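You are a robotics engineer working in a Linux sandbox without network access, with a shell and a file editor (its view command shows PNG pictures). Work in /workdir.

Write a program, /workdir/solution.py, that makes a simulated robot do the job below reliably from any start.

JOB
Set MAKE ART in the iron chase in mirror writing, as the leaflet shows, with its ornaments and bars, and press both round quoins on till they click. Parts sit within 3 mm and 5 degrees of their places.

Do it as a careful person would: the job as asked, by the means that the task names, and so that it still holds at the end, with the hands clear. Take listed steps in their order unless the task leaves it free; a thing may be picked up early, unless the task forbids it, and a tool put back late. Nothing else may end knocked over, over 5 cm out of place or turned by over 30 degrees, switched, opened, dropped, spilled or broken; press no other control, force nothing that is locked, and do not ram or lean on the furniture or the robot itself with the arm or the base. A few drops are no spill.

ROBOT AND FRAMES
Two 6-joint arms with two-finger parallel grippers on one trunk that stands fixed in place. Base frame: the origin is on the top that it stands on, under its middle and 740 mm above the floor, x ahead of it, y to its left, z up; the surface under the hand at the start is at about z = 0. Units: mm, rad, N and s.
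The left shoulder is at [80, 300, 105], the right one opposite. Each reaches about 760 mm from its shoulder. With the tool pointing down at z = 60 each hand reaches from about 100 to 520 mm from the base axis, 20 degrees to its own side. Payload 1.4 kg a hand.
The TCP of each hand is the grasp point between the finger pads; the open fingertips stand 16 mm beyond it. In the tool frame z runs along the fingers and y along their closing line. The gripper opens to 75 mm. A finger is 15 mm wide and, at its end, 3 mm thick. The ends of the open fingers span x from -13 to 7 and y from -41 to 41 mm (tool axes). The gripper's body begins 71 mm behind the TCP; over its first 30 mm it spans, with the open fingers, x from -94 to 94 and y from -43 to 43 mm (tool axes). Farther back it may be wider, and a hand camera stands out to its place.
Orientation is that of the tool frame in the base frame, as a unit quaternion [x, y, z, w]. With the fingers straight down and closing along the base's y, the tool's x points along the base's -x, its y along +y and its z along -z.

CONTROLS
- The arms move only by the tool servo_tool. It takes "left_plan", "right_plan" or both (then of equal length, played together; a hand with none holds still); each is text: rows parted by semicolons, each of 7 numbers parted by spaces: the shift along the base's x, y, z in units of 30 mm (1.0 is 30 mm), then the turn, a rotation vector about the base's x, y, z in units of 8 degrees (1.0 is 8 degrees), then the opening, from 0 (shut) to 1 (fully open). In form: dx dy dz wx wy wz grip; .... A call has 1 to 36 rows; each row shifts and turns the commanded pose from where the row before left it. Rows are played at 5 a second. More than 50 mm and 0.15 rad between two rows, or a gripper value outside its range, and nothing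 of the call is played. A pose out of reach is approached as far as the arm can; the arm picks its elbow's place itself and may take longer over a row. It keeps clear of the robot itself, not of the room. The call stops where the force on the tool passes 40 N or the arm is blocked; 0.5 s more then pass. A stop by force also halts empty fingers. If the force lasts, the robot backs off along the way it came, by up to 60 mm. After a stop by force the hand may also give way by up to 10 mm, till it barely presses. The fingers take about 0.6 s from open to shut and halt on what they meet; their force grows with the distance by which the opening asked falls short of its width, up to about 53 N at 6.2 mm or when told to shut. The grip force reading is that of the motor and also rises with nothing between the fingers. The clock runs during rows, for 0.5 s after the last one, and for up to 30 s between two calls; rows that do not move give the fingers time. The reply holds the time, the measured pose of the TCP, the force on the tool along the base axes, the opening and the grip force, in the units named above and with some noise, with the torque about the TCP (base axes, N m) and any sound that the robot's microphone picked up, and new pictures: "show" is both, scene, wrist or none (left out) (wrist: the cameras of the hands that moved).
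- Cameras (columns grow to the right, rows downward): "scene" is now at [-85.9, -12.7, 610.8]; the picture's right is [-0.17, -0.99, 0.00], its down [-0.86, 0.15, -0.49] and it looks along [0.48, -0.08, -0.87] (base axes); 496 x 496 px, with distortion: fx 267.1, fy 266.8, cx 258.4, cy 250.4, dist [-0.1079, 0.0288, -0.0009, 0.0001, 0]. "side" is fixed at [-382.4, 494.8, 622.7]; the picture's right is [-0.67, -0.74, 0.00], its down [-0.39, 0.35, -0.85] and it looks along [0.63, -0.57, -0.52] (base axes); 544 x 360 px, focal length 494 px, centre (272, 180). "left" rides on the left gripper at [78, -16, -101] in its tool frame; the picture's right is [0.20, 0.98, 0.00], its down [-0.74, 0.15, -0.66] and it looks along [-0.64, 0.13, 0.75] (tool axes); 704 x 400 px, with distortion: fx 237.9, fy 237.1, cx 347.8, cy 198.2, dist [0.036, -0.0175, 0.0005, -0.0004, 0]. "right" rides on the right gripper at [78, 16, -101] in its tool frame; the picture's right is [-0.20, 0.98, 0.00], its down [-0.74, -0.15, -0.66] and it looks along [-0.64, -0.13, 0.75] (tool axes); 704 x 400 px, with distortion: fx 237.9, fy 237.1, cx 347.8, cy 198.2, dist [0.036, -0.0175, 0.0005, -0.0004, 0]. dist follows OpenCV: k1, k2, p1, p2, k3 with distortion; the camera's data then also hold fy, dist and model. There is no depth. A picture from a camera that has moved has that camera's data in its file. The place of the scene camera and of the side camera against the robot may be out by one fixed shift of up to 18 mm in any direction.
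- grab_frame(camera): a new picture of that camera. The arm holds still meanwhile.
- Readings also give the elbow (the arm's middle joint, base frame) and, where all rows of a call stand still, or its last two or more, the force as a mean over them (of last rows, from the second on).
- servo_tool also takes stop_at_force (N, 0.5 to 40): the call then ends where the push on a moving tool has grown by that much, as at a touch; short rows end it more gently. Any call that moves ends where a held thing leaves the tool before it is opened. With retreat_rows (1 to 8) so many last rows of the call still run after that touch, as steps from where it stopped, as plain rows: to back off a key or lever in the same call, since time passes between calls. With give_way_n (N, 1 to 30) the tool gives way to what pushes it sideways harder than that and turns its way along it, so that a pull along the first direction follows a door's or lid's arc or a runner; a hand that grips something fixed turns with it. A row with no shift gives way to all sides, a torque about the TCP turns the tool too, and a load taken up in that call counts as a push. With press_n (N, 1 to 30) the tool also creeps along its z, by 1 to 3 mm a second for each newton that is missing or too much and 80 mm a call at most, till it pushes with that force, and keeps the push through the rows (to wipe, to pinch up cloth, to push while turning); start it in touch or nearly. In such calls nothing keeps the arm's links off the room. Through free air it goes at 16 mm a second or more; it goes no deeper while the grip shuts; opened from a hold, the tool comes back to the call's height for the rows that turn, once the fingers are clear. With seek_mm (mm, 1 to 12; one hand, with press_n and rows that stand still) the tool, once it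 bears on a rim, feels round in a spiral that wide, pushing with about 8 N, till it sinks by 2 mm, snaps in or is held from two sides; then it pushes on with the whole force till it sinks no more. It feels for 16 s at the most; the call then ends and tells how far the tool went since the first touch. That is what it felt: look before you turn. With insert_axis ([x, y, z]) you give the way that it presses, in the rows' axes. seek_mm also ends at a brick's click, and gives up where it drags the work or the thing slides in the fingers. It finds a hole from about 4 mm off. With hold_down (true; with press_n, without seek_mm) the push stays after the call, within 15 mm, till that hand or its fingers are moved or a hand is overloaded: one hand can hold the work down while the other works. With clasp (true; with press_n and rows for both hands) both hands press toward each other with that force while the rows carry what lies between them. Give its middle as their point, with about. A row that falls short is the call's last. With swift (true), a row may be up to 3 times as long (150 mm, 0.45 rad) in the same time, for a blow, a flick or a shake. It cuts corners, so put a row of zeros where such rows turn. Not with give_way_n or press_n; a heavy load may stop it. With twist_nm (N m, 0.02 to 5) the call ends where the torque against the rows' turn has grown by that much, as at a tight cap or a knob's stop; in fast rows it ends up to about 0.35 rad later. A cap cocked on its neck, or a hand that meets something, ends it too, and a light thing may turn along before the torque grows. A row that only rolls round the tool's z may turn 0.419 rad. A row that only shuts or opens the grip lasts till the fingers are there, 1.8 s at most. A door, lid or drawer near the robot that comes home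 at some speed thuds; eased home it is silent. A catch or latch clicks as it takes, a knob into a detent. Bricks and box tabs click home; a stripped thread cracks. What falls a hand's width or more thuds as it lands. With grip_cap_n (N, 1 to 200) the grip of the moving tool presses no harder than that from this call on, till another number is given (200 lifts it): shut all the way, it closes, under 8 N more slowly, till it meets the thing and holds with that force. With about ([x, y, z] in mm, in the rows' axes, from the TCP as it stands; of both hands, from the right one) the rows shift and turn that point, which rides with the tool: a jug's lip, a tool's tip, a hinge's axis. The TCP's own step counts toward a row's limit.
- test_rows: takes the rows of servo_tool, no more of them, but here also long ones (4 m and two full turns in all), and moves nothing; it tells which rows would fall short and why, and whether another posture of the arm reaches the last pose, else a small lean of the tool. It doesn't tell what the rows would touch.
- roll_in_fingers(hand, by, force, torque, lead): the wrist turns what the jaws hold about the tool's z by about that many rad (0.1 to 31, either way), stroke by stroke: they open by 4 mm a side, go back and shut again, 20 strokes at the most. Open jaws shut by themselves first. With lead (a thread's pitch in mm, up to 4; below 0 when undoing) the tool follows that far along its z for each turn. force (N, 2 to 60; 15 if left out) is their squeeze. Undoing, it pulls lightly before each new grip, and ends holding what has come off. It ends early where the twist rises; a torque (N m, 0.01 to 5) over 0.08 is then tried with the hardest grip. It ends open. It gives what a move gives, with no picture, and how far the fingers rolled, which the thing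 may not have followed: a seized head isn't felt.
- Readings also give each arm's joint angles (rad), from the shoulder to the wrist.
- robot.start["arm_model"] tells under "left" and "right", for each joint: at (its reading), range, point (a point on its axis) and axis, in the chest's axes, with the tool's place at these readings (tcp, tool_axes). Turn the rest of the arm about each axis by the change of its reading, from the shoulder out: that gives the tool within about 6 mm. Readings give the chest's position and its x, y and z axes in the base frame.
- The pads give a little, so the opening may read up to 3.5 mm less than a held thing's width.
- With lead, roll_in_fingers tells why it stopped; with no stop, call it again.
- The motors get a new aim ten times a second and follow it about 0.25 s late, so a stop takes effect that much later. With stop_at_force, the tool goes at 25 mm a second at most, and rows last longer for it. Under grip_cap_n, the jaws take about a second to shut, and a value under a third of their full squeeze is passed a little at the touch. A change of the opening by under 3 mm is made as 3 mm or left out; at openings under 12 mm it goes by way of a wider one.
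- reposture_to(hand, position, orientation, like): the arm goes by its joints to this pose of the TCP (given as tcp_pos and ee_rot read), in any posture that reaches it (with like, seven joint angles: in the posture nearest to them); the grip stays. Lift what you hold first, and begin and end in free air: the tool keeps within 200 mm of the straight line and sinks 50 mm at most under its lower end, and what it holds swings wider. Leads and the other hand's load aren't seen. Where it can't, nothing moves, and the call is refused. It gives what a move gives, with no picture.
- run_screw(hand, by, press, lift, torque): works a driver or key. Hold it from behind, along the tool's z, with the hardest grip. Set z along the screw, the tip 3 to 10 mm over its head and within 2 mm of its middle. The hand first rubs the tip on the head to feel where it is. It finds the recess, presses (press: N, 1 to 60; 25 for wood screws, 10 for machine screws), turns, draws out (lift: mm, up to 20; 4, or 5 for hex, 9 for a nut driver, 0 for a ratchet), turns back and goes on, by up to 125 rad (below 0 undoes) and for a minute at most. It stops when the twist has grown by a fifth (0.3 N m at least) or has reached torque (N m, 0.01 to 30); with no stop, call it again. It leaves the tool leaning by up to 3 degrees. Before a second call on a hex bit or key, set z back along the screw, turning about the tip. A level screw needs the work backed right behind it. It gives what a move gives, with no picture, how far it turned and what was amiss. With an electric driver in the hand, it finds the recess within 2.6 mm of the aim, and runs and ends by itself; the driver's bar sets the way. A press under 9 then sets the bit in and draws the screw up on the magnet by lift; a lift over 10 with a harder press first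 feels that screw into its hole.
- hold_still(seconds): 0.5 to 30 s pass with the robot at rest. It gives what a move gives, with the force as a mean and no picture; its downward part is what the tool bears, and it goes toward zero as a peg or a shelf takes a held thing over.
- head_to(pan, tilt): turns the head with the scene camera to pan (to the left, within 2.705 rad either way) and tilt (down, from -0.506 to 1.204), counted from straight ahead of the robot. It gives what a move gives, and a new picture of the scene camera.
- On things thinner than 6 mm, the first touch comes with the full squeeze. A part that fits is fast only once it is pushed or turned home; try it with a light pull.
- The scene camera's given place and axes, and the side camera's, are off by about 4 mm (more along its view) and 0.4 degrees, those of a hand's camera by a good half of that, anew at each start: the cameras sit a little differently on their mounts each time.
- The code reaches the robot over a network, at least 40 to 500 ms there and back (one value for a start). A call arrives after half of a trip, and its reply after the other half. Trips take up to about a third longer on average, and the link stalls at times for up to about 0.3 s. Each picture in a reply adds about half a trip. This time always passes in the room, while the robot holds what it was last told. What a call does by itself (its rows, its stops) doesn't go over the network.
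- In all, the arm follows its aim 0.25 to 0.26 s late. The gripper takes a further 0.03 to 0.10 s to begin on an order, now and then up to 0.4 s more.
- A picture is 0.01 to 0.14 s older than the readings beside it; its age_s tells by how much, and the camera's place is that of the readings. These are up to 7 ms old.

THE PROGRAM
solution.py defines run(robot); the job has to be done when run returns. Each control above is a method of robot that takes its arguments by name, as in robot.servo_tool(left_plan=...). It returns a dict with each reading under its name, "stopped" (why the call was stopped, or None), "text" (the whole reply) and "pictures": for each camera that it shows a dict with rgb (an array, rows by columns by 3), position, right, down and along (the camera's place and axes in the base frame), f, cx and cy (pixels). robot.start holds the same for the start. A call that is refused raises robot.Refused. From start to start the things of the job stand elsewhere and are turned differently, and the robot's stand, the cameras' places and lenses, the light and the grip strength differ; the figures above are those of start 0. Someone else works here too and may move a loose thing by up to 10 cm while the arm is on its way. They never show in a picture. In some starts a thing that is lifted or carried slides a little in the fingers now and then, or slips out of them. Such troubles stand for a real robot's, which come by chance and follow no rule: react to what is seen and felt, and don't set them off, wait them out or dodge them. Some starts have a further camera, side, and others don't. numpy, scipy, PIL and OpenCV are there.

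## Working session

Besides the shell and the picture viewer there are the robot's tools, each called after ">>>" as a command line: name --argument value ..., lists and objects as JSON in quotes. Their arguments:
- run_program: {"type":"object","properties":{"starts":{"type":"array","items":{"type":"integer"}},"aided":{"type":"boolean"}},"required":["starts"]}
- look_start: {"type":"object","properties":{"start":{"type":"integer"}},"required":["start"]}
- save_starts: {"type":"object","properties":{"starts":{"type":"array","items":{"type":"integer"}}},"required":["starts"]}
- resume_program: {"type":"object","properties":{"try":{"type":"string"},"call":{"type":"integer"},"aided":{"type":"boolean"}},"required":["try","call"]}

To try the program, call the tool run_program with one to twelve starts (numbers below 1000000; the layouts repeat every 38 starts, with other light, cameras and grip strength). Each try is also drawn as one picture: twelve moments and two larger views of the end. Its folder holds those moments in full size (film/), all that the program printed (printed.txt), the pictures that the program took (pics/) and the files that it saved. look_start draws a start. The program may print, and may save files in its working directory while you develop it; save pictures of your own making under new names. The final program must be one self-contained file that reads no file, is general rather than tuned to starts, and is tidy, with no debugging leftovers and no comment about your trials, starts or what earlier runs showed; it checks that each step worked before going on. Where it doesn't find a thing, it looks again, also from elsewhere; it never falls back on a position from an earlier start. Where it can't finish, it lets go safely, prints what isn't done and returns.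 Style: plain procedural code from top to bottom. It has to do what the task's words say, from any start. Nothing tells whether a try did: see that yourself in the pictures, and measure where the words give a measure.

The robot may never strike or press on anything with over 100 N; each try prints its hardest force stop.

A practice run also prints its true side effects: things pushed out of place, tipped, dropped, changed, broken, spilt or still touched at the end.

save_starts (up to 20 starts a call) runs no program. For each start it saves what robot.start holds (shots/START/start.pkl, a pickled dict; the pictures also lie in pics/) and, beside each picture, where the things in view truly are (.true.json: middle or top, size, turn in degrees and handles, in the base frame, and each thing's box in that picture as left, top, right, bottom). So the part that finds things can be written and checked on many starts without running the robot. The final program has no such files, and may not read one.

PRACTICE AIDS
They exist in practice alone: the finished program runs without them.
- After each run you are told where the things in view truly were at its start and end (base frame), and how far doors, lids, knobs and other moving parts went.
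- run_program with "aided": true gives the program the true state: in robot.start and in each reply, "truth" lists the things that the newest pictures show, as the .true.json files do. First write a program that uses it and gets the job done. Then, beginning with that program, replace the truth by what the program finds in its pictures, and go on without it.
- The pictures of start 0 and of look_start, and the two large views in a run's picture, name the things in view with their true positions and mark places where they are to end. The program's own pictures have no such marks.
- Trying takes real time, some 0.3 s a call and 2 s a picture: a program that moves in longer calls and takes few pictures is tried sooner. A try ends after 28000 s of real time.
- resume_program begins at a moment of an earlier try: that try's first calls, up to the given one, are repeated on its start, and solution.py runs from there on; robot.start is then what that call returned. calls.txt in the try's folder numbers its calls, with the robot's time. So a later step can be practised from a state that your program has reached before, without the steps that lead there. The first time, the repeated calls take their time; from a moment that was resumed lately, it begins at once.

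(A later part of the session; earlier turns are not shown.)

```bash
cd /workdir; cat src/10_head.py src/90_run.py src/88_fallen.py
```

```text
"""Sets the printing form MAKE ART in the iron chase and locks it with the two quoins.

Units are mm, rad and N. Poses are 4 x 4 matrices. The frame of the chase and of each part has its
origin in the middle of its underside, x along the lines of type and y up the letters.
"""
import re
from itertools import combinations, product, takewhile
from types import SimpleNamespace as Record

import cv2
import numpy as np
from scipy.ndimage import gaussian_filter1d, label, maximum_filter1d
from scipy.spatial.transform import Rotation

# ---------------------------------------------------------------- the form, as the leaflet shows it

OUTER, INNER, WALL_TOP, FLOOR = (102.5, 83.8), (88.5, 69.8), 13., 5.
PINS, PIN_TOP = ((-75.5, 14.2), (20.5, -56.8)), 15.
BLOCK_TOP, GLYPH_TOP, QUOIN_FOOT, BORE = 21., 23.2, 11.1, 4.
SIZE = {'M': (40, 42, BLOCK_TOP), 'A': (34, 42, BLOCK_TOP), 'K': (33, 42, BLOCK_TOP), 'E': (28, 42, BLOCK_TOP),
        'R': (32, 42, BLOCK_TOP), 'T': (30, 42, BLOCK_TOP), 'diamond': (20, 42, BLOCK_TOP),
        'tree': (20, 42, BLOCK_TOP), 'long bar': (136, 14, 14), 'side bar': (110, 14, 14), 'quoin': (26, 26, 19)}
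HALF_TURN_ALIKE = ('diamond', 'long bar', 'side bar')
LENGTHWISE = {'long bar': 0, 'side bar': 1}   # the chase's axis along which a bar lies
GLYPHS = {
    'M': [[(-18, 18.6), (-18, -18.4), (-11.1, -18.4), (-10.7, 6.7), (-3.4, -12.8), (3.4, -12.8), (10.7, 6.7),
           (11.1, -18.4), (18, -18.4), (18, 18.6), (7.3, 18.6), (0, -2.5), (-7.3, 18.6)]],
    'A': [[(-3.8, 18.5), (-14.9, -18.3), (-7.3, -18.3), (-5.1, -11), (5.1, -11), (7.3, -18.3), (14.9, -18.3),
           (3.8, 18.5)], [(0, 5.4), (3, -4.4), (-3, -4.4)]],
    'K': [[(14.3, 18.4), (7.3, 18.4), (7.2, .8), (-5.4, 18.4), (-13.6, 18.4), (-3.5, 3.7), (-14.2, -18.3),
           (-6, -18.3), (1.8, -2.9), (7.3, -4.2), (7.3, -18.3), (14.3, -18.3)]],
    'E': [[(11.9, 18.3), (-11.9, 18.3), (-11.9, 11.5), (4.9, 11.5), (4.9, 3.2), (-8.2, 3.2), (-8.2, -3.2),
           (4.9, -3.2), (4.9, -11.5), (-11.9, -11.5), (-11.9, -18.3), (11.9, -18.3)]],
    'R': [[(13.8, 18.5), (-1.7, 18.5), (-7.9, 16.9), (-12, 12.8), (-13.7, 7.6), (-12.1, 1.9), (-6.3, -3.3),
           (-14, -18.5), (-5.8, -18.5), (1.7, -3.7), (6.7, -3.8), (6.7, -18.5), (13.8, -18.5)],
          [(-6.2, 10), (-2.2, 12), (6.7, 11.9), (6.7, 2.8), (-3.3, 2.9), (-6.3, 5.8)]],
    'T': [[(-12.9, 18.4), (-12.9, 11.2), (-3.6, 11.2), (-3.6, -18.5), (3.6, -18.5), (3.6, 11.2), (12.9, 11.2),
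           (12.9, 18.4)]],
    'diamond': [[(0, 15), (-8, 0), (0, -15), (8, 0)]],
    'tree': [[(0, 18.8), (-5.6, 2), (-2.6, 1.4), (-7.8, -11.4), (-2, -11.7), (-1.9, -19), (1.9, -19), (2, -11.7),
              (7.8, -11.4), (2.6, 1.4), (5.6, 2)]]}
# Kind, x, y and turn of each place in the chase, in the leaflet's order.
PLACES = (('M', 68.5, 48.8, 0), ('A', 31.5, 48.8, 0), ('K', -2, 48.8, 0), ('E', -32.5, 48.8, 0),
          ('long bar', 20.5, 20.8, 0),
          ('diamond', 78.5, -7.2, 0), ('A', 51.5, -7.2, 0), ('R', 18.5, -7.2, 0), ('T', -12.5, -7.2, 0),
          ('tree', -37.5, -7.2, 0),
          ('long bar', 20.5, -35.2, 0), ('side bar', -54.5, 14.8, np.pi / 2),
          ('quoin', *PINS[0], 0), ('quoin', *PINS[1], 0))
QUOIN_PLACES = [12, 13]

# ---------------------------------------------------------------- the robot

HANDS = ('left', 'right')
BASE = {'left': np.array([60., 300., 105.]), 'right': np.array([60., -300., 105.])}
JOINT_AT = np.array([[0, 0, 0], [20, 0, 0], [20, 0, 264], [265, 0, 324], [265, 0, 250], [265, 0, 250]], float)
JOINT_AXIS = np.array([[0, 0, 1], [0, 1, 0], [0, 1, 0], [0, 1, 0], [1, 0, 0], [0, 0, 1]], float)
JOINT_LOW = np.array([-2.55, -1.50, -1.17, -3.05, -1.48, -2.05])
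JOINT_HIGH = np.array([2.55, 2.0, 1.45, -0.04, 1.48, 2.05])
# How far a joint's command has to lead it, backward and forward, and how much more for each mm of reach.
FRICTION = np.array([[-.0045, -.002, -.009, -.008, -.006, -.0065], [.0045, .006, .008, .005, .006, .0065]])
PER_REACH = np.array([[0, -3.6e-5, 0, 0, 0, 0], [0, 1.1e-5, 1.4e-5, 0, 0, 0]])
BACKLASH = np.array([.003, .0015, 0, 0, 0, 0])         # how far a link trails its motor
STIFFNESS = np.array([80, 80, 80, 10, 10, 10]) * 1e3   # N mm for each rad that a joint is held off its command
SHOULDER, WRIST = [1], [3, 4, 5]
TIP, WRIST_AT = np.array([0., 0., 18.]), np.array([-44, 0, -166.3])   # in the tool's frame
DOWN = np.diag([-1., 1., -1.])
# Outline of a finger as its camera sees it: tool x, distance from its gripping face, tool z.
FINGER = np.array([[-47.2, 2.1, -33], [-10.7, -.1, 8], [-1.8, .2, 16], [5.2, 1.4, 16], [6.3, 2.5, 16],
                   [6.5, 7.5, -12.5], [6.7, 21.4, -46]])
MOUNT = {'left': ((-.599, -.4884, 1.3038), (78, -16, -101)), 'right': ((-.5152, -.6325, 1.6896), (78, 16, -101))}


class GiveUp(Exception):
    """The job can't be carried on."""


class Setback(Exception):
    """A step didn't work; it can be tried anew after a fresh look."""


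# ---------------------------------------------------------------- the job

def get_bearings(job):
    """Folds the arms in, finds the leaflet and the chase, and learns the arms' errors."""
    if job.furniture: return  #D
    if not find_leaflet(job, [scene_view(job, job.robot.start)]):
        for arm in job.arms.values():
            glide(job, arm, folded(arm, arm.q[0]), 20)
        survey(job, find_leaflet)
    for arm in job.arms.values():
        park(job, arm)
        find_mount(job, arm)
    views = survey(job, lambda job, views: find_chase(job, views) and find_leaflet(job, views))
    sights = [(view, job.chase) for view in views]
    for hand in sorted(HANDS, key=lambda hand: -np.linalg.norm(BASE[hand] - job.chase[:3, 3])):
        sights += calibrate(job, hand)
    signs = [pin_signs(view, chase) for view, chase in sights]
    trace('say', job, 'pins', np.array(signs), 'belief', job.belief[:12] * 1e3, job.belief[12:])  #D
    if sum(signs) < 0:
        job.belief[CHASE] += (0, 0, np.pi)
        job.chase = job.chase @ flat(0, 0, np.pi)
    for view in views:
        view.pose = camera_pose(view, job.belief)
    find_leaflet(job, views)


def choose(job, number):
    """The part for a place, with the cheapest plan for it that the robot allows."""
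    kind = PLACES[number][0]
    for stir in [6.] * 10 + [3.] * 10 + [1.] * 10:
        plans = [(part, plan_for(job, part, seat_of(number))) for part in loose_parts(job, kind)]
        if not any(plan for _, plan in plans):
            break
        part, plan = min(((part, plan) for part, plan in plans if plan), key=lambda pair: pair[1].cost)
        arm, end = use(job, plan.arm.hand), job.chase @ plan.seat if plan.spot is None else plan.spot
        force = 33 if kind == 'quoin' and plan.spot is None else 3
        rise(job, arm)
        if can_work_at(job, arm, part.pose @ plan.grip.pose, 1, stir) and \
                can_work_at(job, arm, end @ plan.grip.pose, force, stir):
            return part, plan
    job.fallen = kind
    if loose_parts(job, kind):
        job.unsure = True   # a part that was left short of its place may be in the way
        lose(job, loose_parts(job, kind)[0], loose_parts(job, kind)[0].pose, 'found no way to take the %s')
    job.lost_at, job.vain_searches = job.chase[:3, 3], job.vain_searches + 1
    job.lost_kinds.add(kind)
    raise (Setback if job.vain_searches < 4 else GiveUp)('no %s is to be seen' % kind)


def fetch(job, number):
    """Takes a part to the place with that number, or on the table to where a second grip can."""
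    kind = PLACES[number][0]
    for turn in (0, .9, -.9):
        if not loose_parts(job, kind):
            search_table(job, turn)
    part, plan = choose(job, number)
    trace('say', job, 'PLAN', kind, plan.arm.hand, plan.grip.cost, plan.grip.width, plan.opening, plan.cost, None if plan.spot is None else plan.spot[:2, 3])  #D
    pick(job, part, plan)
    if plan.spot is not None:
        lay_down(job, plan.arm, plan.spot)
    else:
        (set_quoin if kind == 'quoin' else set_in)(job, plan.arm, plan.seat)
        part.place = number


def check_form(job, limit):
    """Looks at the form from several sides. A part that is off its place by more than the limit counts as not done,
    and so do the bars that close it in."""
    arm, seated = job.arms[job.hand], [part for part in job.parts if part.done and part.kind != 'quoin']
    offsets = {part.place: [] for part in seated}
    set_opening(job, arm, 75)
    for x, y, turn in ((-20, 20, -.8), (20, 20, .8), (-40, 0, .8), (40, 0, -.8)):
        view = look_at(job, arm, apply(job.chase, (x, y, 0)), height=95, turn=turn, ahead=.5)
        chase_may_have_moved(job, 3.)
        if view is not None and see_chase(job, view):
            for part in seated:
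                there = see_seated(job, view, part, 1.5)
                if there is not None:
                    offsets[part.place].append(np.hstack(offset_of(part)) if there else np.full(3, np.inf))
                part.seat = seat_of(part.place)
    for part in seated:
        if len(offsets[part.place]) > 1:
            x, y, skew = np.percentile(np.abs(offsets[part.place]), 50, axis=0, method='lower')
            trace('say', job, 'check', part.kind, len(offsets[part.place]), np.array([x, y, np.degrees(skew)]))  #D
            part.done = np.hypot(x, y) < limit and skew < .08
    if not all(part.done for part in seated):
        for kind in LENGTHWISE:
            push_anew(job, kind)


def recover(job):
    """Frees the hand and looks where the trouble was, and at the form if that may have been disturbed."""
    job.unsure |= in_chase(job, tool_pose(job, job.arms[job.hand])[:3, 3])
    rise(job, job.arms[job.hand])
    if job.chase_lost:
        find_chase_again(job)
    if job.fallen is not None:
        kind, job.fallen = job.fallen, None
        fish_out(job, kind, job.lost_at)
    arm = job.arms[job.hand]
    if arm.load is not None:
        part = arm.load
        put_aside(job, arm)
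        lose(job, part, part.pose, 'the %s was laid aside and has to be read anew')
    set_opening(job, arm, 75)
    if job.lost_at is not None:
        view, job.lost_at = look_at(job, arm, job.lost_at), None
        if view is not None:
            note_parts(job, view)
    if job.unsure and any(part.done for part in job.parts):
        check_form(job, 2.3)
    job.unsure = False


def open_places(job):
    filled = [part.place for part in job.parts if part.done]
    return [number for number in range(len(PLACES)) if number not in filled]


def next_step(job):
    """Works on the first open place in the leaflet's order. Of several parts that lie short of their places the
    last comes first, as it pushes the others along."""
    number, placed = open_places(job)[0], {part.place: part for part in job.parts}
    trace('state', job, number, PLACES[number][0])  #D
    short = list(takewhile(bool, map(placed.get, open_places(job))))
    if not short:
        fetch(job, number)
    elif short[-1].kind == 'quoin':
        press_quoin(job, short[-1])
    else:
        tighten(job, short[-1])


def set_form(job):
    """Fills the places, and checks the form before and after locking it. After a setback it looks anew and goes on."""
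    setbacks, shaken, limits = 0, False, [1.9, 2.3, 2.7]
    for _ in range(10 * len(PLACES)):
        try:
            before = open_places(job)
            (recover if shaken else next_step)(job)
            shaken = False
            if limits and before != open_places(job) == QUOIN_PLACES:
                check_form(job, limits.pop(0))
            elif not open_places(job):
                check_form(job, 2.7)
                setbacks += 8
        except (Setback, job.robot.Refused) as trouble:
            print('Trying again:', trouble)
            trace('say', job, 'SETBACK', trouble)  #D
            setbacks, shaken = setbacks + 1, True
        if not open_places(job):
            return
        if setbacks > 24:
            break
    raise GiveUp('too many setbacks')


def stand_back(job):
    """Lays down what is still held, and takes the hands away."""
    for arm in sorted(job.arms.values(), key=lambda arm: arm.hand != job.hand):
        for step in (put_aside, park) if arm.load is not None else (park,):
            try:
                step(job, arm)
            except (Setback, GiveUp, job.robot.Refused) as trouble:
                print('While clearing the hands:', trouble)
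                if arm.load is not None:
                    glide(job, arm, raised(tool_pose(job, arm), -lowest(tool_pose(job, arm), balls_of(arm))))
                    let_go(job, arm, arm.load.width + 10)


def new_job(robot):
    return Record(robot=robot, arms={hand: new_arm(hand, robot.start) for hand in HANDS}, hand='left',
                  belief=np.zeros(21), doubt=np.diag(FIRST_DOUBT ** 2), chase=np.eye(4), parts=[], furniture=[],
                  tins=[], bare=np.zeros(GROUND.shape[:2], bool), lost_at=None, lost_kinds=set(), chase_lost=False,
                  fallen=None, unsure=False, vain_searches=0, clicked=False)


def run(robot):
    robot = Spy(robot)  #D
    job = new_job(robot)
    job = resumed(job)  #D
    try:
        get_bearings(job)
        set_form(job)
    except (GiveUp, robot.Refused) as trouble:
        print('Stopped:', trouble)
    trace('state', job, 'end')  #D
    stand_back(job)
    for number in open_places(job):
        print('Not done: the %s of place %d' % (PLACES[number][0], number + 1))
    if not open_places(job):
        print('The form is set and both quoins have clicked.')
    trace('end', job)  #D
# ---------------------------------------------------------------- a part that has fallen onto something

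def colour_of(kind):
    return 'block' if kind in GLYPHS else kind


def stray_colour(job, view, kind):
    """For each pixel, the share of the picture round it that has a kind's colour where no known part would."""
    telling, glyphs = view.free.copy(), np.zeros_like(view.free)
    for part in job.parts:
        pose, (x, y, z) = inv(view.pose) @ pose_of(job, part), np.array(SIZE[part.kind]) * (.5, .5, 1) + 3
        hull = apply(pose, corners(x, y, z) + corners(x, y, -3))
        if colour_of(part.kind) == colour_of(kind) and hull[:, 2].min() > 20:
            cv2.fillConvexPoly(telling, cv2.convexHull(np.int32(pixels(view, hull) + .5)), 0)
            if part.done and part.kind in GLYPHS:
                shapes = [apply(pose, [(*p, GLYPH_TOP) for p in shape]) for shape in GLYPHS[part.kind]]
                cv2.fillPoly(glyphs, [np.int32(pixels(view, shape) + .5) for shape in shapes], 1)
    telling |= cv2.erode(glyphs, TOUCH, iterations=2) & view.free
    sort_colours(view)
    shown, tested = [cv2.GaussianBlur(np.float32(mask), (0, 0), 3 if kind in LENGTHWISE else 6)
                     for mask in (view.colours[colour_of(kind)] * telling, telling)]
    return (shown + .006) / (tested + .02)


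def read_fallen(views, kind, near, known):
    """The middle and turn of a block that shows its glyph about a point, at a height where two views agree; or None."""
    pairs = []
    for level in (0, FLOOR, WALL_TOP, FLOOR + SIZE['long bar'][2], FLOOR + GLYPH_TOP):
        reads = [read_block(view, np.r_[near[:2], level]) for view in views]
        pairs += combinations([pose for found, pose, merit in reads
                               if found == kind and merit > .75 and distances(middle_of(kind, pose), known) > 5], 2)
    apart = [np.linalg.norm((a - b)[:2, 3]) for a, b in pairs]
    if not pairs or min(apart) > 4:
        return None
    a, b = pairs[np.argmin(apart)]
    return middle_of(kind, (a + b) / 2), yaw_of(a)


def find_fallen(job, arm, kind, near):
    """Looks from several sides for a part that lies on or against something near a point.
    Gives its middle and the turn of its length, or None."""
    steps = np.arange(-135, 136, 3.)
    grid = np.stack(np.meshgrid(steps + near[0], steps + near[1], np.arange(6, 52, 3.), indexing='ij'), -1)
    shares, views = [], []
    for turn in (-1.3, 0, 1.3):
        view = look_at(job, arm, near * (1, 1, 0), height=110, turn=turn, ahead=.5)
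        if view is not None:
            see_chase(job, view)
            uv = pixels(view, apply(inv(view.pose), grid)).reshape(len(steps), -1, 2)
            shares.append(sample(stray_colour(job, view, kind), uv).reshape(grid.shape[:3]))
            views.append(view)
    trace('fallen', job, kind, near, [(view, None) for view in views])  #D
    if len(views) < 2:
        return None
    known = chase_boxes(job.chase)[:4] + [part_box(part.kind, pose_of(job, part)) for part in job.parts]
    room = distances(grid, known)
    excess = (np.mean(shares, 0) - .5) * (room > 2) * (distances(grid, job.furniture) > 20)
    blobs, count = label(excess > 0)
    blobs = [blob for blob in (blobs == k for k in range(1, count + 1)) if 40 < blob.sum() and room[blob].min() < 8]
    if not blobs:
        return None
    blob = max(blobs, key=lambda blob: excess[blob].sum())
    points, weights = grid[blob], excess[blob] ** 2
    middle, axes = np.average(points, 0, weights), np.linalg.eigh(np.cov(points[:, :2].T, aweights=weights))[1]
    trace('say', job, 'FALLEN', kind, middle, blob.sum(), excess[blob].max(), room[blob].min())  #D
    return kind in GLYPHS and read_fallen(views, kind, middle, known) or (middle, np.arctan2(*axes[::-1, 1]))


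def rough_grip(job, arm, kind, middle, turn):
    """An opening and a pose in which the fingers can close on a middle, as low as other things let them; or None."""
    opening, count = (40, 2) if kind in LENGTHWISE else (75 if kind in GLYPHS else 55, 12)
    balls = np.vstack([hand_balls(arm.hand, width) for width in np.linspace(10, opening, 6)])
    boxes, ways = obstacles(job, arm, middle), []
    for yaw, lean in product(turn + np.arange(count) * 2 * np.pi / count, (0, .25, .5, -.25)):
        pose = tool(middle, yaw, lean) @ shift(1.5, 0, -8)
        for up in range(-4, 19, 2):
            if lowest(raised(pose, up), balls) > 7 and clearance([raised(pose, up - 2.5)], balls, boxes) > 2.5:
                cost = up / 2 + (lean / .3) ** 2 + 2 * abs(np.sin(2 * (yaw - turn)))
                ways.append((cost + strain(job, arm, [raised(pose, up)])[0], raised(pose, up)))
                break
    for cost, goal in sorted(ways, key=lambda way: way[0])[:8]:
        if cost < np.inf and can_work_at(job, arm, goal, 1):
            return opening, goal
    return None


def fish_out(job, kind, near):
    """Takes hold of a part that has fallen near a point, if it lies on or against something.
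    How it lies there can't be measured, so the fingers open wide and close on its middle."""
    for _ in range(4):
        arm = job.arms[job.hand]
        set_opening(job, arm, 75)
        found = find_fallen(job, arm, kind, near)
        if found is None:
            return
        near, grip = found[0], rough_grip(job, arm, kind, *found)
        if grip is None:
            use(job, other_hand(arm.hand))
            continue
        (opening, goal), job.unsure = grip, True
        trace('say', job, 'ROUGH', goal[:3, 3], np.degrees(yaw_of(goal @ frame(DOWN))))  #D
        set_opening(job, arm, opening)
        go_over(job, arm, goal, 45)
        if settle(job, arm, above(arm, goal, 25), 2., 4.) and settle(job, arm, goal, 2.5):
            set_opening(job, arm, 0)
            if arm.opening > 8:
                part = new_part(kind, flat(*near[:2], yaw_of(goal @ frame(DOWN)), near[2] - .7 * SIZE[kind][2]))
                part.in_hand, part.width, part.held = inv(goal) @ part.pose, arm.opening + 1.5, True
                arm.load, job.parts = part, job.parts + [part]
                return rise(job, arm, 55)
        arm.troubles.append(ik(arm.hand, goal))
        rise(job, arm, 60)
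```

```bash
cd /workdir; cat src/80_plan.py src/85_work.py
```

```text
# ---------------------------------------------------------------- choosing grips

HOVER = 34.   # how far over a grip or a place the hand stops to look
TIP_HEIGHT = {'long bar': 3.5, 'side bar': 3.5, 'quoin': 8.}   # of the fingertips over a part's underside; blocks: 7
SHUT = finger_points(0)
LEANS = (0, 8, 16, 24, 32, 40, -10, -20, -30, -38)   # the hand's tilt, in degrees
QUARTER_TURNS = ((48, -38), (40, -38), (48, -30), (-38, 48), (-38, 40), (-30, 48))


def grips_for(kind, leans=LEANS, sides=(0,)):
    """Ways to hold a part with the hand tilted by those degrees. pose is the tool's pose in the part's frame."""
    grips, count = [], 16 if kind == 'quoin' else 4 if kind in GLYPHS else 2
    for yaw, lean, side in product(np.arange(count) * 2 * np.pi / count, np.radians(leans), np.radians(sides)):
        length, width = SIZE[kind][:2] if abs(np.cos(yaw)) > .5 else SIZE[kind][1::-1]
        places = (0, -22, 22, -34, 34, -46, 46) if length > 50 else (0,)
        if kind in GLYPHS and abs(lean) > .5:
            places = (0, np.sign(lean) * (8 - length / 2), np.sign(lean) * (4 - length / 2))
        for along in places:
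            pose = flat(0, 0, yaw) @ tool((along, 0, 0), 0, lean, side) @ shift(1.5, 0, -8)
            pose = raised(pose, TIP_HEIGHT.get(kind, 7.) - apply(pose, SHUT)[:, 2].min())
            pose = raised(pose, max(0, 2.5 - apply(pose, finger_points(width + 14))[:, 2].min()) if side else 0)
            cost = (lean / .3) ** 2 * (1 if lean > 0 else 2) + (3.5 * along / length) ** 2 + (side / .1) ** 2
            grips.append(Record(pose=pose, width=width, cost=cost))
    return grips


def toppled_grips(kind, lie, leans):
    """Ways to hold a part that lies so, with the hand tilted by a first angle where it takes the part and by a
    second where it lays it down. laid is the part's pose then; only grips that turn it toward upright count."""
    grips, count = [], 16 if kind == 'quoin' and lie[2, 2] < -.7 else 4
    for yaw, (first, second) in product(np.arange(count) * 2 * np.pi / count, np.radians(leans)):
        laid = lie if first == second else grounded(kind, rot([0, first - second, 0]) @ rot([0, 0, -yaw]) @ lie[:3, :3])
        pose = inv(lie) @ tool(middle_of(kind, lie), yaw, first) @ shift(1.5, 0, -8)
        for T in (lie, laid):
            pose = inv(T) @ raised(T @ pose, max(0, 3.5 - apply(T @ pose, SHUT)[:, 2].min()))
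        cost = (first / .5) ** 2 if first == second else 5 * (np.pi / 2 - abs(first - second)) + (first < 0)
        if first == second or laid[2, 2] > lie[2, 2] + .5:
            grips.append(Record(pose=pose, width=SIZE[kind][np.abs(pose[:3, 1]).argmax()], laid=laid,
                                cost=cost + middle_of(kind, laid)[2] / 10))
    return grips


def turns_of(kind):
    """The turns about the upright that leave a part as it was."""
    count = 16 if kind == 'quoin' else 2 if kind in HALF_TURN_ALIKE else 1
    return [flat(0, 0, 2 * np.pi * k / count) for k in range(count)]


def strain(job, arm, poses):
    """A cost for working at each pose: nothing with room in all joints and all round and far from earlier
    trouble, and infinite out of reach."""
    poses, offsets = np.array(poses), job.belief[arm.slots]
    joints, hovering = ik(arm.hand, poses), raised(poses, HOVER)
    room = np.minimum(joint_room(joints - offsets), joint_room(ik(arm.hand, hovering) - offsets))
    hovering[:, :2, 3] += 16 * np.c_[np.cos(joints[:, 0]), np.sin(joints[:, 0])]
    leeway, foot = np.minimum(room, joint_room(ik(arm.hand, hovering) - offsets)), foot_room(arm.hand, poses)
    wrist = wrist_room(job, arm.hand, poses)
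    cost = sum(weight * np.maximum(0, 1 - share) ** 2
               for weight, share in ((3, leeway / .3), (10, foot / 18), (10, wrist / 40)))
    for q in arm.troubles:
        apart = ((joints - q) ** 2).sum(1)
        cost += 6 * np.exp(-apart / .06) + 6 * np.exp(-apart / .0002)
    return np.where((room > .05) & (foot > -20) & (wrist > 8), cost, np.inf)


def can_work_at(job, arm, goal, force=3., stir=6.):
    """Whether the hand has a route to a pose, and the robot lets it stir there and bear down with a force."""
    q = ik(arm.hand, goal)
    around = [ik(arm.hand, shift(*(stir * np.array(way))) @ goal)
              for way in ((1, 0, -.8), (0, 1, -.8), (-1, 0, -.8), (0, -1, -.8))]
    pressing = q + lead_for(arm.hand, q, (0, 0, 0), (0, 0, -force))
    if find_route(job, arm, raised(goal, HOVER), [q, *around, pressing]) is None:
        trace('say', job, 'CANNOT work at', arm.hand, goal[:3, 3], q)  #D
        arm.troubles.append(q)
        return False
    return True


def room_on_way_down(pose, balls, boxes):
    return clearance([raised(pose, up) for up in (0, 6, 14, HOVER)], balls, boxes)


def opening_for(job, arm, part, grip, pose):
    """The widest useful opening with which the hand gets down to a part at that pose, or None."""
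    goal = pose @ grip.pose
    boxes = obstacles(job, arm, goal[:3, 3], part)
    for extra, need in ((20, 6), (14, 4), (9, 2), (6, 1)):
        balls = hand_balls(arm.hand, grip.width + extra)
        if lowest(goal, balls[balls[:, 3] > 0]) > 6 and room_on_way_down(goal, balls, boxes) > need:
            return grip.width + extra
    return None


def drop_for(job, arm, part, in_hand, width, seat):
    """Where to set a part down, short of its seat, so that it and the fingers have room. Gives seat and room."""
    goal = job.chase @ seat @ inv(in_hand)
    boxes, hand = obstacles(job, arm, goal[:3, 3], part), hand_balls(arm.hand, width + 3)
    if part.kind == 'quoin':
        return seat, room_on_way_down(goal, hand, boxes)
    balls = np.vstack([hand, part_balls(part.kind, in_hand)])
    boxes = [b for b in boxes if clearance([goal], balls, [b]) < 25]
    gaps = [(9.5, 11, 12.5) if axis == LENGTHWISE.get(part.kind) else (4, 5.5, 7, 8.5, 10, 12, 15) for axis in (0, 1)]
    offsets = np.array([(-x, -y, 0) for x in gaps[0] for y in gaps[1]])
    points = apply(goal, balls[:, :3]) + (offsets @ job.chase[:3, :3].T)[:, None]
    rooms = np.minimum(*[(distances(points + (0, 0, up), boxes) - balls[:, 3]).min(1) for up in (0, 9)])
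    best = np.argmax(np.minimum(rooms, 4.5) + offsets.sum(1) / 10)
    return shift(*offsets[best]) @ seat, rooms[best]


def ways_to_pick(job, part, grips):
    """Those of the grips with which the arms can take a part from where it lies, cheapest first."""
    ways, pose = [], pose_of(job, part)
    for arm in job.arms.values():
        for number, cost in enumerate(strain(job, arm, [pose @ grip.pose for grip in grips])):
            grip = grips[number]
            opening = opening_for(job, arm, part, grip, pose) if cost < np.inf else None
            if opening:
                ways.append(Record(arm=arm, grip=grip, number=number, opening=opening, seat=None, spot=None,
                                   cost=cost + grip.cost + (20 - opening + grip.width) ** 2 / 60
                                   + .3 * (arm.hand != job.hand)))
    return sorted(ways, key=lambda way: way.cost)


def ways_to_set(job, part, seat):
    """The grips with which the arms can set a part in its seat, cheapest first."""
    ways, grips, rooms = [], grips_for(part.kind), {}
    for arm in job.arms.values():
        for turn in turns_of(part.kind):
            for number, cost in enumerate(strain(job, arm, [job.chase @ seat @ turn @ grip.pose for grip in grips])):
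                grip = grips[number]
                key = arm.hand, np.rint(100 * turn @ grip.pose).astype(int).tobytes()
                if cost < np.inf and key not in rooms:
                    rooms[key] = drop_for(job, arm, part, inv(grip.pose), grip.width, seat @ turn)[1]
                if cost < np.inf and rooms[key] > 1:
                    ways.append(Record(arm=arm, grip=grip, number=number, seat=seat @ turn,
                                       cost=cost + max(0, 3 - rooms[key])))
    return sorted(ways, key=lambda way: way.cost + way.grip.cost)


def free_spots(job, part, lie):
    """Poses on the table with room round them for a part that lies so."""
    clear = cv2.erode(table_top(job).astype(np.uint8), np.ones((15, 15), np.uint8)) > 0
    points = GROUND[::3, ::3][(clear & job.bare)[::3, ::3]]
    points = points[(points[:, 0] > 100) & (points[:, 0] < 500) & (np.abs(points[:, 1]) < 480)]
    spots = np.array([flat(x, y, yaw) for x, y, _ in points for yaw in np.arange(12) * np.pi / 6]).reshape(-1, 4, 4)
    along = np.array([(k * (SIZE[part.kind][0] - 14) / 4, 0, 5, 1) for k in range(-2, 3)])
    points = np.einsum('pij,nj->pni', spots, along)[..., :3]
    return spots[distances(points, obstacles(job, without=part) + job.tins).min(1) > 48] @ lie


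def roomy(job, arm, part, goal, width):
    """Whether the hand has ample room to lay a part down at a pose of the tool, and to open there."""
    balls = np.vstack([hand_balls(arm.hand, width + extra) for extra in (0, 20)])
    boxes = obstacles(job, arm, goal[:3, 3], part)
    return lowest(goal, balls[balls[:, 3] > 0]) > 6 and room_on_way_down(goal, balls, boxes) > 8


def plan_relay(job, part, picks, sets, lie=np.eye(4)):
    """The cheapest way to lay a part on the table so that a second grip takes it further, or None."""
    spots = free_spots(job, part, lie)
    if not (len(spots) and picks and sets):
        return None
    picks, sets = picks[:16], sets[:16]
    first = np.array([way.cost + strain(job, way.arm, spots @ way.grip.pose) for way in picks])
    second = np.array([way.cost + way.grip.cost + strain(job, way.arm, spots @ way.grip.pose) for way in sets])
    carried = sum(np.linalg.norm(spots[:, :2, 3] - T[:2, 3], axis=1) for T in (pose_of(job, part), job.chase))
    costs = first.min(0) + second.min(0) + carried / 500
    for k in np.argsort(costs)[:min(200, np.isfinite(costs).sum())]:
        ways = picks[first[:, k].argmin()], sets[second[:, k].argmin()]
        if all(roomy(job, way.arm, part, spots[k] @ way.grip.pose, way.grip.width) for way in ways):
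            return Record(**dict(vars(ways[0]), spot=spots[k], cost=costs[k] + 2.5))
    return None


def plan_righting(job, part):
    """The cheapest way to give a toppled part a quarter turn toward upright, or else to lay it where it can get one."""
    grips = toppled_grips(part.kind, lie_of(part), QUARTER_TURNS)
    plans = [plan_relay(job, part, [way], [way], way.grip.laid) for way in ways_to_pick(job, part, grips)[:4]]
    plans = list(filter(None, plans))
    if not plans or min(plan.cost for plan in plans) > 12 and not part.relayed:
        picks = ways_to_pick(job, part, toppled_grips(part.kind, lie_of(part), np.c_[LEANS, LEANS]))
        turning = [Record(arm=arm, grip=grip, cost=3.) for grip in grips for arm in job.arms.values()]
        plans.append(plan_relay(job, part, picks, turning, lie_of(part)))
    return min(filter(None, plans), key=lambda plan: plan.cost, default=None)


def plan_for(job, part, seat):
    """The cheapest way to get a part to its seat, with one grip or by way of the table, or None.
    Grips that tilt far or sideways serve only to fetch a part that no other grip reaches."""
    if toppled(part):
        return plan_righting(job, part)
    picks, sets = ways_to_pick(job, part, grips_for(part.kind)), ways_to_set(job, part, seat)
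    unlike = sets[::len(turns_of(part.kind))]
    if not picks:
        picks = ways_to_pick(job, part, grips_for(part.kind, (0, 16, 32, 40, 48), (0, -9, 9, -17, 17)))
        return plan_relay(job, part, picks, unlike)
    taking = {(way.arm.hand, way.number): way for way in picks}
    plans = [Record(**dict(vars(pick), seat=way.seat, cost=pick.cost + way.cost))
             for way in sets for pick in [taking.get((way.arm.hand, way.number))] if pick]
    if not plans or min(plan.cost for plan in plans) > 3.5 and not part.relayed:
        plans.append(plan_relay(job, part, picks, unlike))
    return min(filter(None, plans), key=lambda plan: plan.cost, default=None)


def pushing_poses(part, axis):
    """Costs and poses of the shut fingers against a part, for a push along the chase's x (0) or y (1)."""
    way, size = np.eye(3)[axis], np.array(SIZE[part.kind], float)
    own = int(abs(part.seat[axis, 1]) > .7)
    inward = np.sign(part.seat[axis, own]) * np.eye(3)[own]
    top, broad, options = FLOOR + size[2], size[1 - own], []
    for yaw, cost in ((90, 0), (-90, 0), (180, .5), (120, 1), (-120, 1), (150, 1.5), (-150, 1.5), (65, 2), (-65, 2)):
        for lean in (0, .15, .3, .45, -.2):
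            for side in (0, .15, -.15, .3, -.3):
                pose = tool((0, 0, 0), axis * np.pi / 2 + np.radians(yaw), lean, side)
                pose = raised(pose, top - 11 - apply(pose, SHUT)[:, 2].min())
                points = apply(pose, SHUT)
                front = (points @ way)[points[:, 2] < top + .5].max()
                tip = points[points[:, 2] < top - 8]
                if front - (tip @ way).max() > 3.5:
                    continue
                touch = tip.mean(0) * (1 - way) * (1, 1, 0) + front * way
                for along in (0, 17, -17, 27, -27) if broad > 50 else (0, 3, -3, 6, -6):
                    face = apply(part.seat, np.eye(3)[1 - own] * along - inward * size[own] / 2) * (1, 1, 0)
                    options.append((cost + (lean / .25) ** 2 + (side / .15) ** 2 + 5 * abs(along) / broad,
                                    shift(*(face - touch)) @ pose))
    return options


def plan_push(job, part, axis, gap):
    """An arm, a pose of its fingers against a part, and how far behind that they can come down; or None."""
    way, options, ranked = np.eye(3)[axis], pushing_poses(part, axis), []
    for arm in job.arms.values():
        costs = sum(strain(job, arm, [job.chase @ shift(*(way * by)) @ pose for _, pose in options])
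                    for by in (-5, gap + 6))
        around = hand_balls(arm.hand, 0), obstacles(job, arm, pose_of(job, part)[:3, 3], part)
        ranked += [(cost + more / 2 + 1.5 * (arm.hand != job.hand), arm, pose, around)
                   for (cost, pose), more in zip(options, costs) if more < np.inf]
    for back, need in ((5, 2.5), (3.5, 1.2), (2.5, .3)):
        for _, arm, pose, around in sorted(ranked, key=lambda option: option[0]):
            if clearance([job.chase @ shift(*(way * gap)) @ pose], *around) > .4 * need and \
                    room_on_way_down(job.chase @ shift(*(way * -back)) @ pose, *around) > need:
                return arm, pose, back
    return None


# ---------------------------------------------------------------- picking, placing and pushing

def seat_of(number):
    return flat(*PLACES[number][1:], FLOOR)


def go_over(job, arm, goal, height=HOVER):
    rise(job, arm)
    if not travel(job, arm, raised(goal, height)):
        arm.troubles.append(ik(arm.hand, goal))
        raise Setback('the %s hand did not get through' % arm.hand)


def let_go(job, arm, opening):
    """Opens the fingers, which also ends a push, and lifts the hand off."""
    part, arm.load = arm.load, None
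    part.held = False
    set_opening(job, arm, opening)
    rise(job, arm, 38)


def pick(job, part, plan):
    """Grips a part, lifts it and measures how it sits between the fingers."""
    arm, grip = use(job, plan.arm.hand), plan.grip
    arm.troubles.append(ik(arm.hand, part.pose @ grip.pose))
    rise(job, arm)
    set_opening(job, arm, plan.opening)
    go_over(job, arm, part.pose @ grip.pose)
    for within in (4., 2., 2.):
        before = part.pose
        view = look(job, arm)
        if not see_loose(job, view, part, within):
            lose(job, part, before)
        if part.pose[:3, 2] @ before[:3, 2] < 0:
            raise Setback('the %s lies the other way round' % part.kind)
        if part.kind == 'quoin':
            part.pose = part.pose @ flat(0, 0, yaw_of(inv(part.pose) @ before))
        goal = part.pose @ grip.pose
        if miss(job, arm, goal)[0] < 8:
            break
        settle(job, arm, raised(goal, HOVER), 3., 5.)
    if part.kind in GLYPHS and not toppled(part) and not in_chase(job, part.pose[:3, 3]):
        arm.levels.append(part.pose[:3, 3])
    note_parts(job, view, part)
    if not any(other is part for other in job.parts):
        raise Setback('the %s was misread' % part.kind)
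    if room_on_way_down(goal, balls_of(arm), obstacles(job, arm, goal[:3, 3], part)) < -1:
        raise Setback('something lies beside the %s' % part.kind)
    if settle(job, arm, above(arm, goal, 20), 1.5, 4.) or miss(job, arm, goal)[0] < 4:
        settle(job, arm, goal, 1.5)
    if np.abs(miss(job, arm, goal)).max() > 5:
        job.lost_at = part.pose[:3, 3]
        raise Setback('the fingers met something beside the %s' % part.kind)
    off = twist_between(goal, tool_pose(job, arm)) * (1, 0, 1, 0, 1, 0)
    part.in_hand, part.width = inv(nudged(grip.pose, off)), grip.width
    set_opening(job, arm, 0)
    if abs(arm.opening + 1.5 - grip.width) > 3.5:
        set_opening(job, arm, plan.opening)
        lose(job, part, part.pose, 'the fingers did not close on the %s')
    arm.load, part.held, arm.troubles = part, True, arm.troubles[:-1]
    rise(job, arm)
    see_held(look(job, arm), part)


def lay_down(job, arm, spot):
    """Lays what the hand holds on the table."""
    part, spot = arm.load, raised(spot, level_at(job, arm, spot[:3, 3]))
    go_over(job, arm, spot @ inv(part.in_hand))
    view = look(job, arm)
    see_held(view, part)
    note_parts(job, view)
    goal = spot @ inv(part.in_hand)
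    if clearance([goal], balls_of(arm), obstacles(job, arm)) < 1:
        arm.troubles.append(ik(arm.hand, goal))
        raise Setback('something lies where the %s was to go' % part.kind)
    settle(job, arm, above(arm, goal, 12), 3., 4.)
    creep(job, arm, raised(goal, -5))
    slacken(job, arm)
    before, part.relayed = part.pose, True
    part.pose = at_rest(part.kind, tool_pose(job, arm) @ part.in_hand)
    let_go(job, arm, part.width + 16)
    if before[2, 2] < .7 < part.pose[2, 2]:
        lose(job, part, part.pose, 'the %s was righted and has to be read anew')


def put_aside(job, arm):
    """Lays what the hand holds on the nearest free spot of the table."""
    part, spots = arm.load, free_spots(job, arm.load, lie_of(arm.load))
    if len(spots):
        goals = spots @ inv(part.in_hand)
        costs = strain(job, arm, goals) + np.linalg.norm(goals[:, :3, 3] - tool_pose(job, arm)[:3, 3], axis=1) / 200
        for k in np.argsort(costs)[:min(200, np.isfinite(costs).sum())]:
            if roomy(job, arm, part, goals[k], part.width):
                return lay_down(job, arm, spots[k])
    raise GiveUp('there is no room to lay the %s down' % part.kind)


def aim_at(job, arm, seat):
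    """Looks at the chase and at what the hand holds. Gives the tool's pose with the part at that seat."""
    view = look(job, arm)
    keep_chase(job, view)
    see_held(view, arm.load)
    return job.chase @ seat @ inv(arm.load.in_hand)


def held_off(job, arm, seat):
    """Looks how far the held part is from a seat, along the chase's axes."""
    aim_at(job, arm, seat)
    off = (inv(job.chase) @ tool_pose(job, arm) @ arm.load.in_hand - seat)[:3, 3]
    trace('say', job, 'held off', arm.load.kind, off)  #D
    return off


def set_in(job, arm, seat):
    """Lowers a block or bar into the chase short of its seat, and slides it there as far as the fingers allow.
    A bar is not slid lengthwise, as its far end may be high enough to ride onto the wall."""
    part = arm.load
    drop, _ = drop_for(job, arm, part, part.in_hand, part.width, seat)
    go_over(job, arm, job.chase @ drop @ inv(part.in_hand))
    for _ in range(3):
        settle(job, arm, above(arm, aim_at(job, arm, drop), 25), 3., 4.)
        goal = aim_at(job, arm, drop)
        down = settle(job, arm, above(arm, goal, 25), 1., 5.) and settle(job, arm, above(arm, goal, 1), 2., 2.)
        if down and (part.kind in GLYPHS or held_off(job, arm, drop)[2] < 6):   # a bar can swivel onto a pin
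            break
        rise(job, arm)
    else:
        arm.troubles.append(ik(arm.hand, goal))
        raise Setback('the %s does not go down into the chase' % part.kind)
    short = (seat - drop)[:3, 3] * (np.arange(3) != LENGTHWISE.get(part.kind))
    balls, boxes = hand_balls(arm.hand, part.width + 3), obstacles(job, arm, goal[:3, 3])
    for way in np.array([(1, 1, 0), (1, 0, 0), (0, 1, 0), (0, 0, 0)]) * (short > 0):
        end = job.chase @ shift(*(way * (short + 2))) @ drop @ inv(part.in_hand)
        if clearance([end], balls, boxes) > .8:
            break
    for over, height in ((4, 1), (2, -3)) if way.any() else ((0, -3),):
        glide(job, arm, job.chase @ shift(*(way * (short + over) + (0, 0, height))) @ drop @ inv(part.in_hand), 4)
    trace('say', job, 'released', way, (inv(job.chase) @ tool_pose(job, arm) @ part.in_hand)[2] - (0, 0, 0, FLOOR))  #D
    part.seat = shift(*(way * short)) @ drop
    let_go(job, arm, part.width + 4)


def see_strayed(job, view, part):
    """Looks for a part of the form that has been shoved well off its seat. Tells whether it was there."""
    seat = part.seat
    others = [pose_of(job, other) for other in job.parts if other.kind == part.kind and other is not part]
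    for kind, pose, _ in sightings(view):
        taken = any(np.linalg.norm((other - pose)[:2, 3]) < 15 for other in others)
        if kind == part.kind and in_chase(job, pose[:3, 3]) and not taken:
            guesses = [levelled(inv(job.chase) @ pose, FLOOR) @ turn for turn in turns_of(kind)]
            part.seat = min(guesses, key=lambda guess: abs(yaw_of(inv(seat) @ guess)))
            if see_seated(job, view, part, 4.):
                return True
    part.seat = seat
    return False


def measure(job, part):
    """Measures a part in the chase. One that doesn't lie flat there is looked for anew."""
    arm, good_views = job.arms[job.hand], 0
    set_opening(job, arm, 75)
    for attempt, within in enumerate((2.5, 4., 6., 6.)):
        point = pose_of(job, part)[:3, 3]
        view = look_at(job, arm, point, height=70, turn=attempt - 2) if attempt or arm.parked else look(job, arm)
        if view is not None and see_chase(job, view):
            good_views += 1
            if see_seated(job, view, part, within) or attempt > 1 and see_strayed(job, view, part):
                return
        chase_may_have_moved(job, 3.)
    if good_views:
        job.fallen = part.kind
        lose(job, part, pose_of(job, part))
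    job.chase_lost = True
    raise Setback('lost sight of the chase')


def unseat(job, part):
    """Counts a part in the chase as loose again, so that it is picked up anew."""
    part.pose, part.seat, part.place, part.pushes = pose_of(job, part), None, None, []
    raise Setback('the %s is not in its place' % part.kind)


def push(job, part, axis, gap):
    """Pushes a part with the shut fingers along the chase's x (0) or y (1) till it bears.
    Tells whether there was room to try."""
    plan, way = plan_push(job, part, axis, gap), np.eye(3)[axis]
    if plan is None:
        return False
    arm, pose, back = plan
    behind = shift(*(way * -back)) @ pose
    rise(job, use(job, arm.hand))
    arm.asked = 0.
    arm.troubles.append(ik(arm.hand, job.chase @ behind))
    go_over(job, arm, job.chase @ behind, 26)
    keep_chase(job, look(job, arm))
    if settle(job, arm, above(arm, job.chase @ behind, 17), 1.2, 4.) and settle(job, arm, job.chase @ behind, 2.):
        glide(job, arm, job.chase @ shift(*(way * (gap + 2))) @ pose, 4)
        bear(job, arm, TIP, 2.5 * job.chase[:3, axis])
        glide(job, arm, job.chase @ shift(*(way * (gap - 1 - back))) @ pose)
        part.seat, part.pushes = shift(*(way * gap)) @ part.seat, part.pushes + [axis]
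        arm.troubles.pop()
    rise(job, arm, 38)
    chase_may_have_moved(job, 1.)
    return True


def push_anew(job, kind):
    """Counts the outer bar of a kind as not done, so that it is pushed against the type once more."""
    for bar in job.parts:
        if bar.place == max(number for number, place in enumerate(PLACES) if place[0] == kind):
            bar.done, bar.pushes = False, [LENGTHWISE[kind]]


def offset_of(part):
    """How far a part is short of its place along the chase's x and y, and how far it is turned."""
    seat = seat_of(part.place)
    skew = wrap(yaw_of(inv(seat) @ part.seat), 2 * np.pi / len(turns_of(part.kind)))
    return seat[:2, 3] - part.seat[:2, 3], 0. if part.kind == 'quoin' else skew


def tighten(job, part):
    """Pushes a part till it lies against its neighbours. A bar is pushed at least once each way, first lengthwise.
    Play that can't be pushed out is left to the pushes on the parts that follow."""
    for attempt in range(8):
        measure(job, part)
        gaps, skew = offset_of(part)
        trace('say', job, 'gaps', part.kind, gaps, np.degrees(skew))  #D
        play = gaps + abs(skew) * np.abs(part.seat[1::-1, :2]) @ SIZE[part.kind][:2] / 4
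        urge = play + 3 * (abs(skew) > .06)
        if part.kind in LENGTHWISE:
            urge += [(axis not in part.pushes) * (30 if axis == LENGTHWISE[part.kind] else 3) for axis in (0, 1)]
        axes = [axis for axis in np.argsort(-urge) if urge[axis] > min(1.1 + .3 * attempt, 2.2) and attempt < 7]
        if not any(push(job, part, axis, max(0., gaps[axis])) for axis in axes):
            break
    closed_in = any(other.place is not None and other.place > part.place for other in job.parts)
    if not closed_in and (play.max() > 6 or gaps.min() < -3 or abs(skew) > .15):
        unseat(job, part)
    part.seat, part.done = seat_of(part.place) if play.max() < 2.2 else part.seat, True
```

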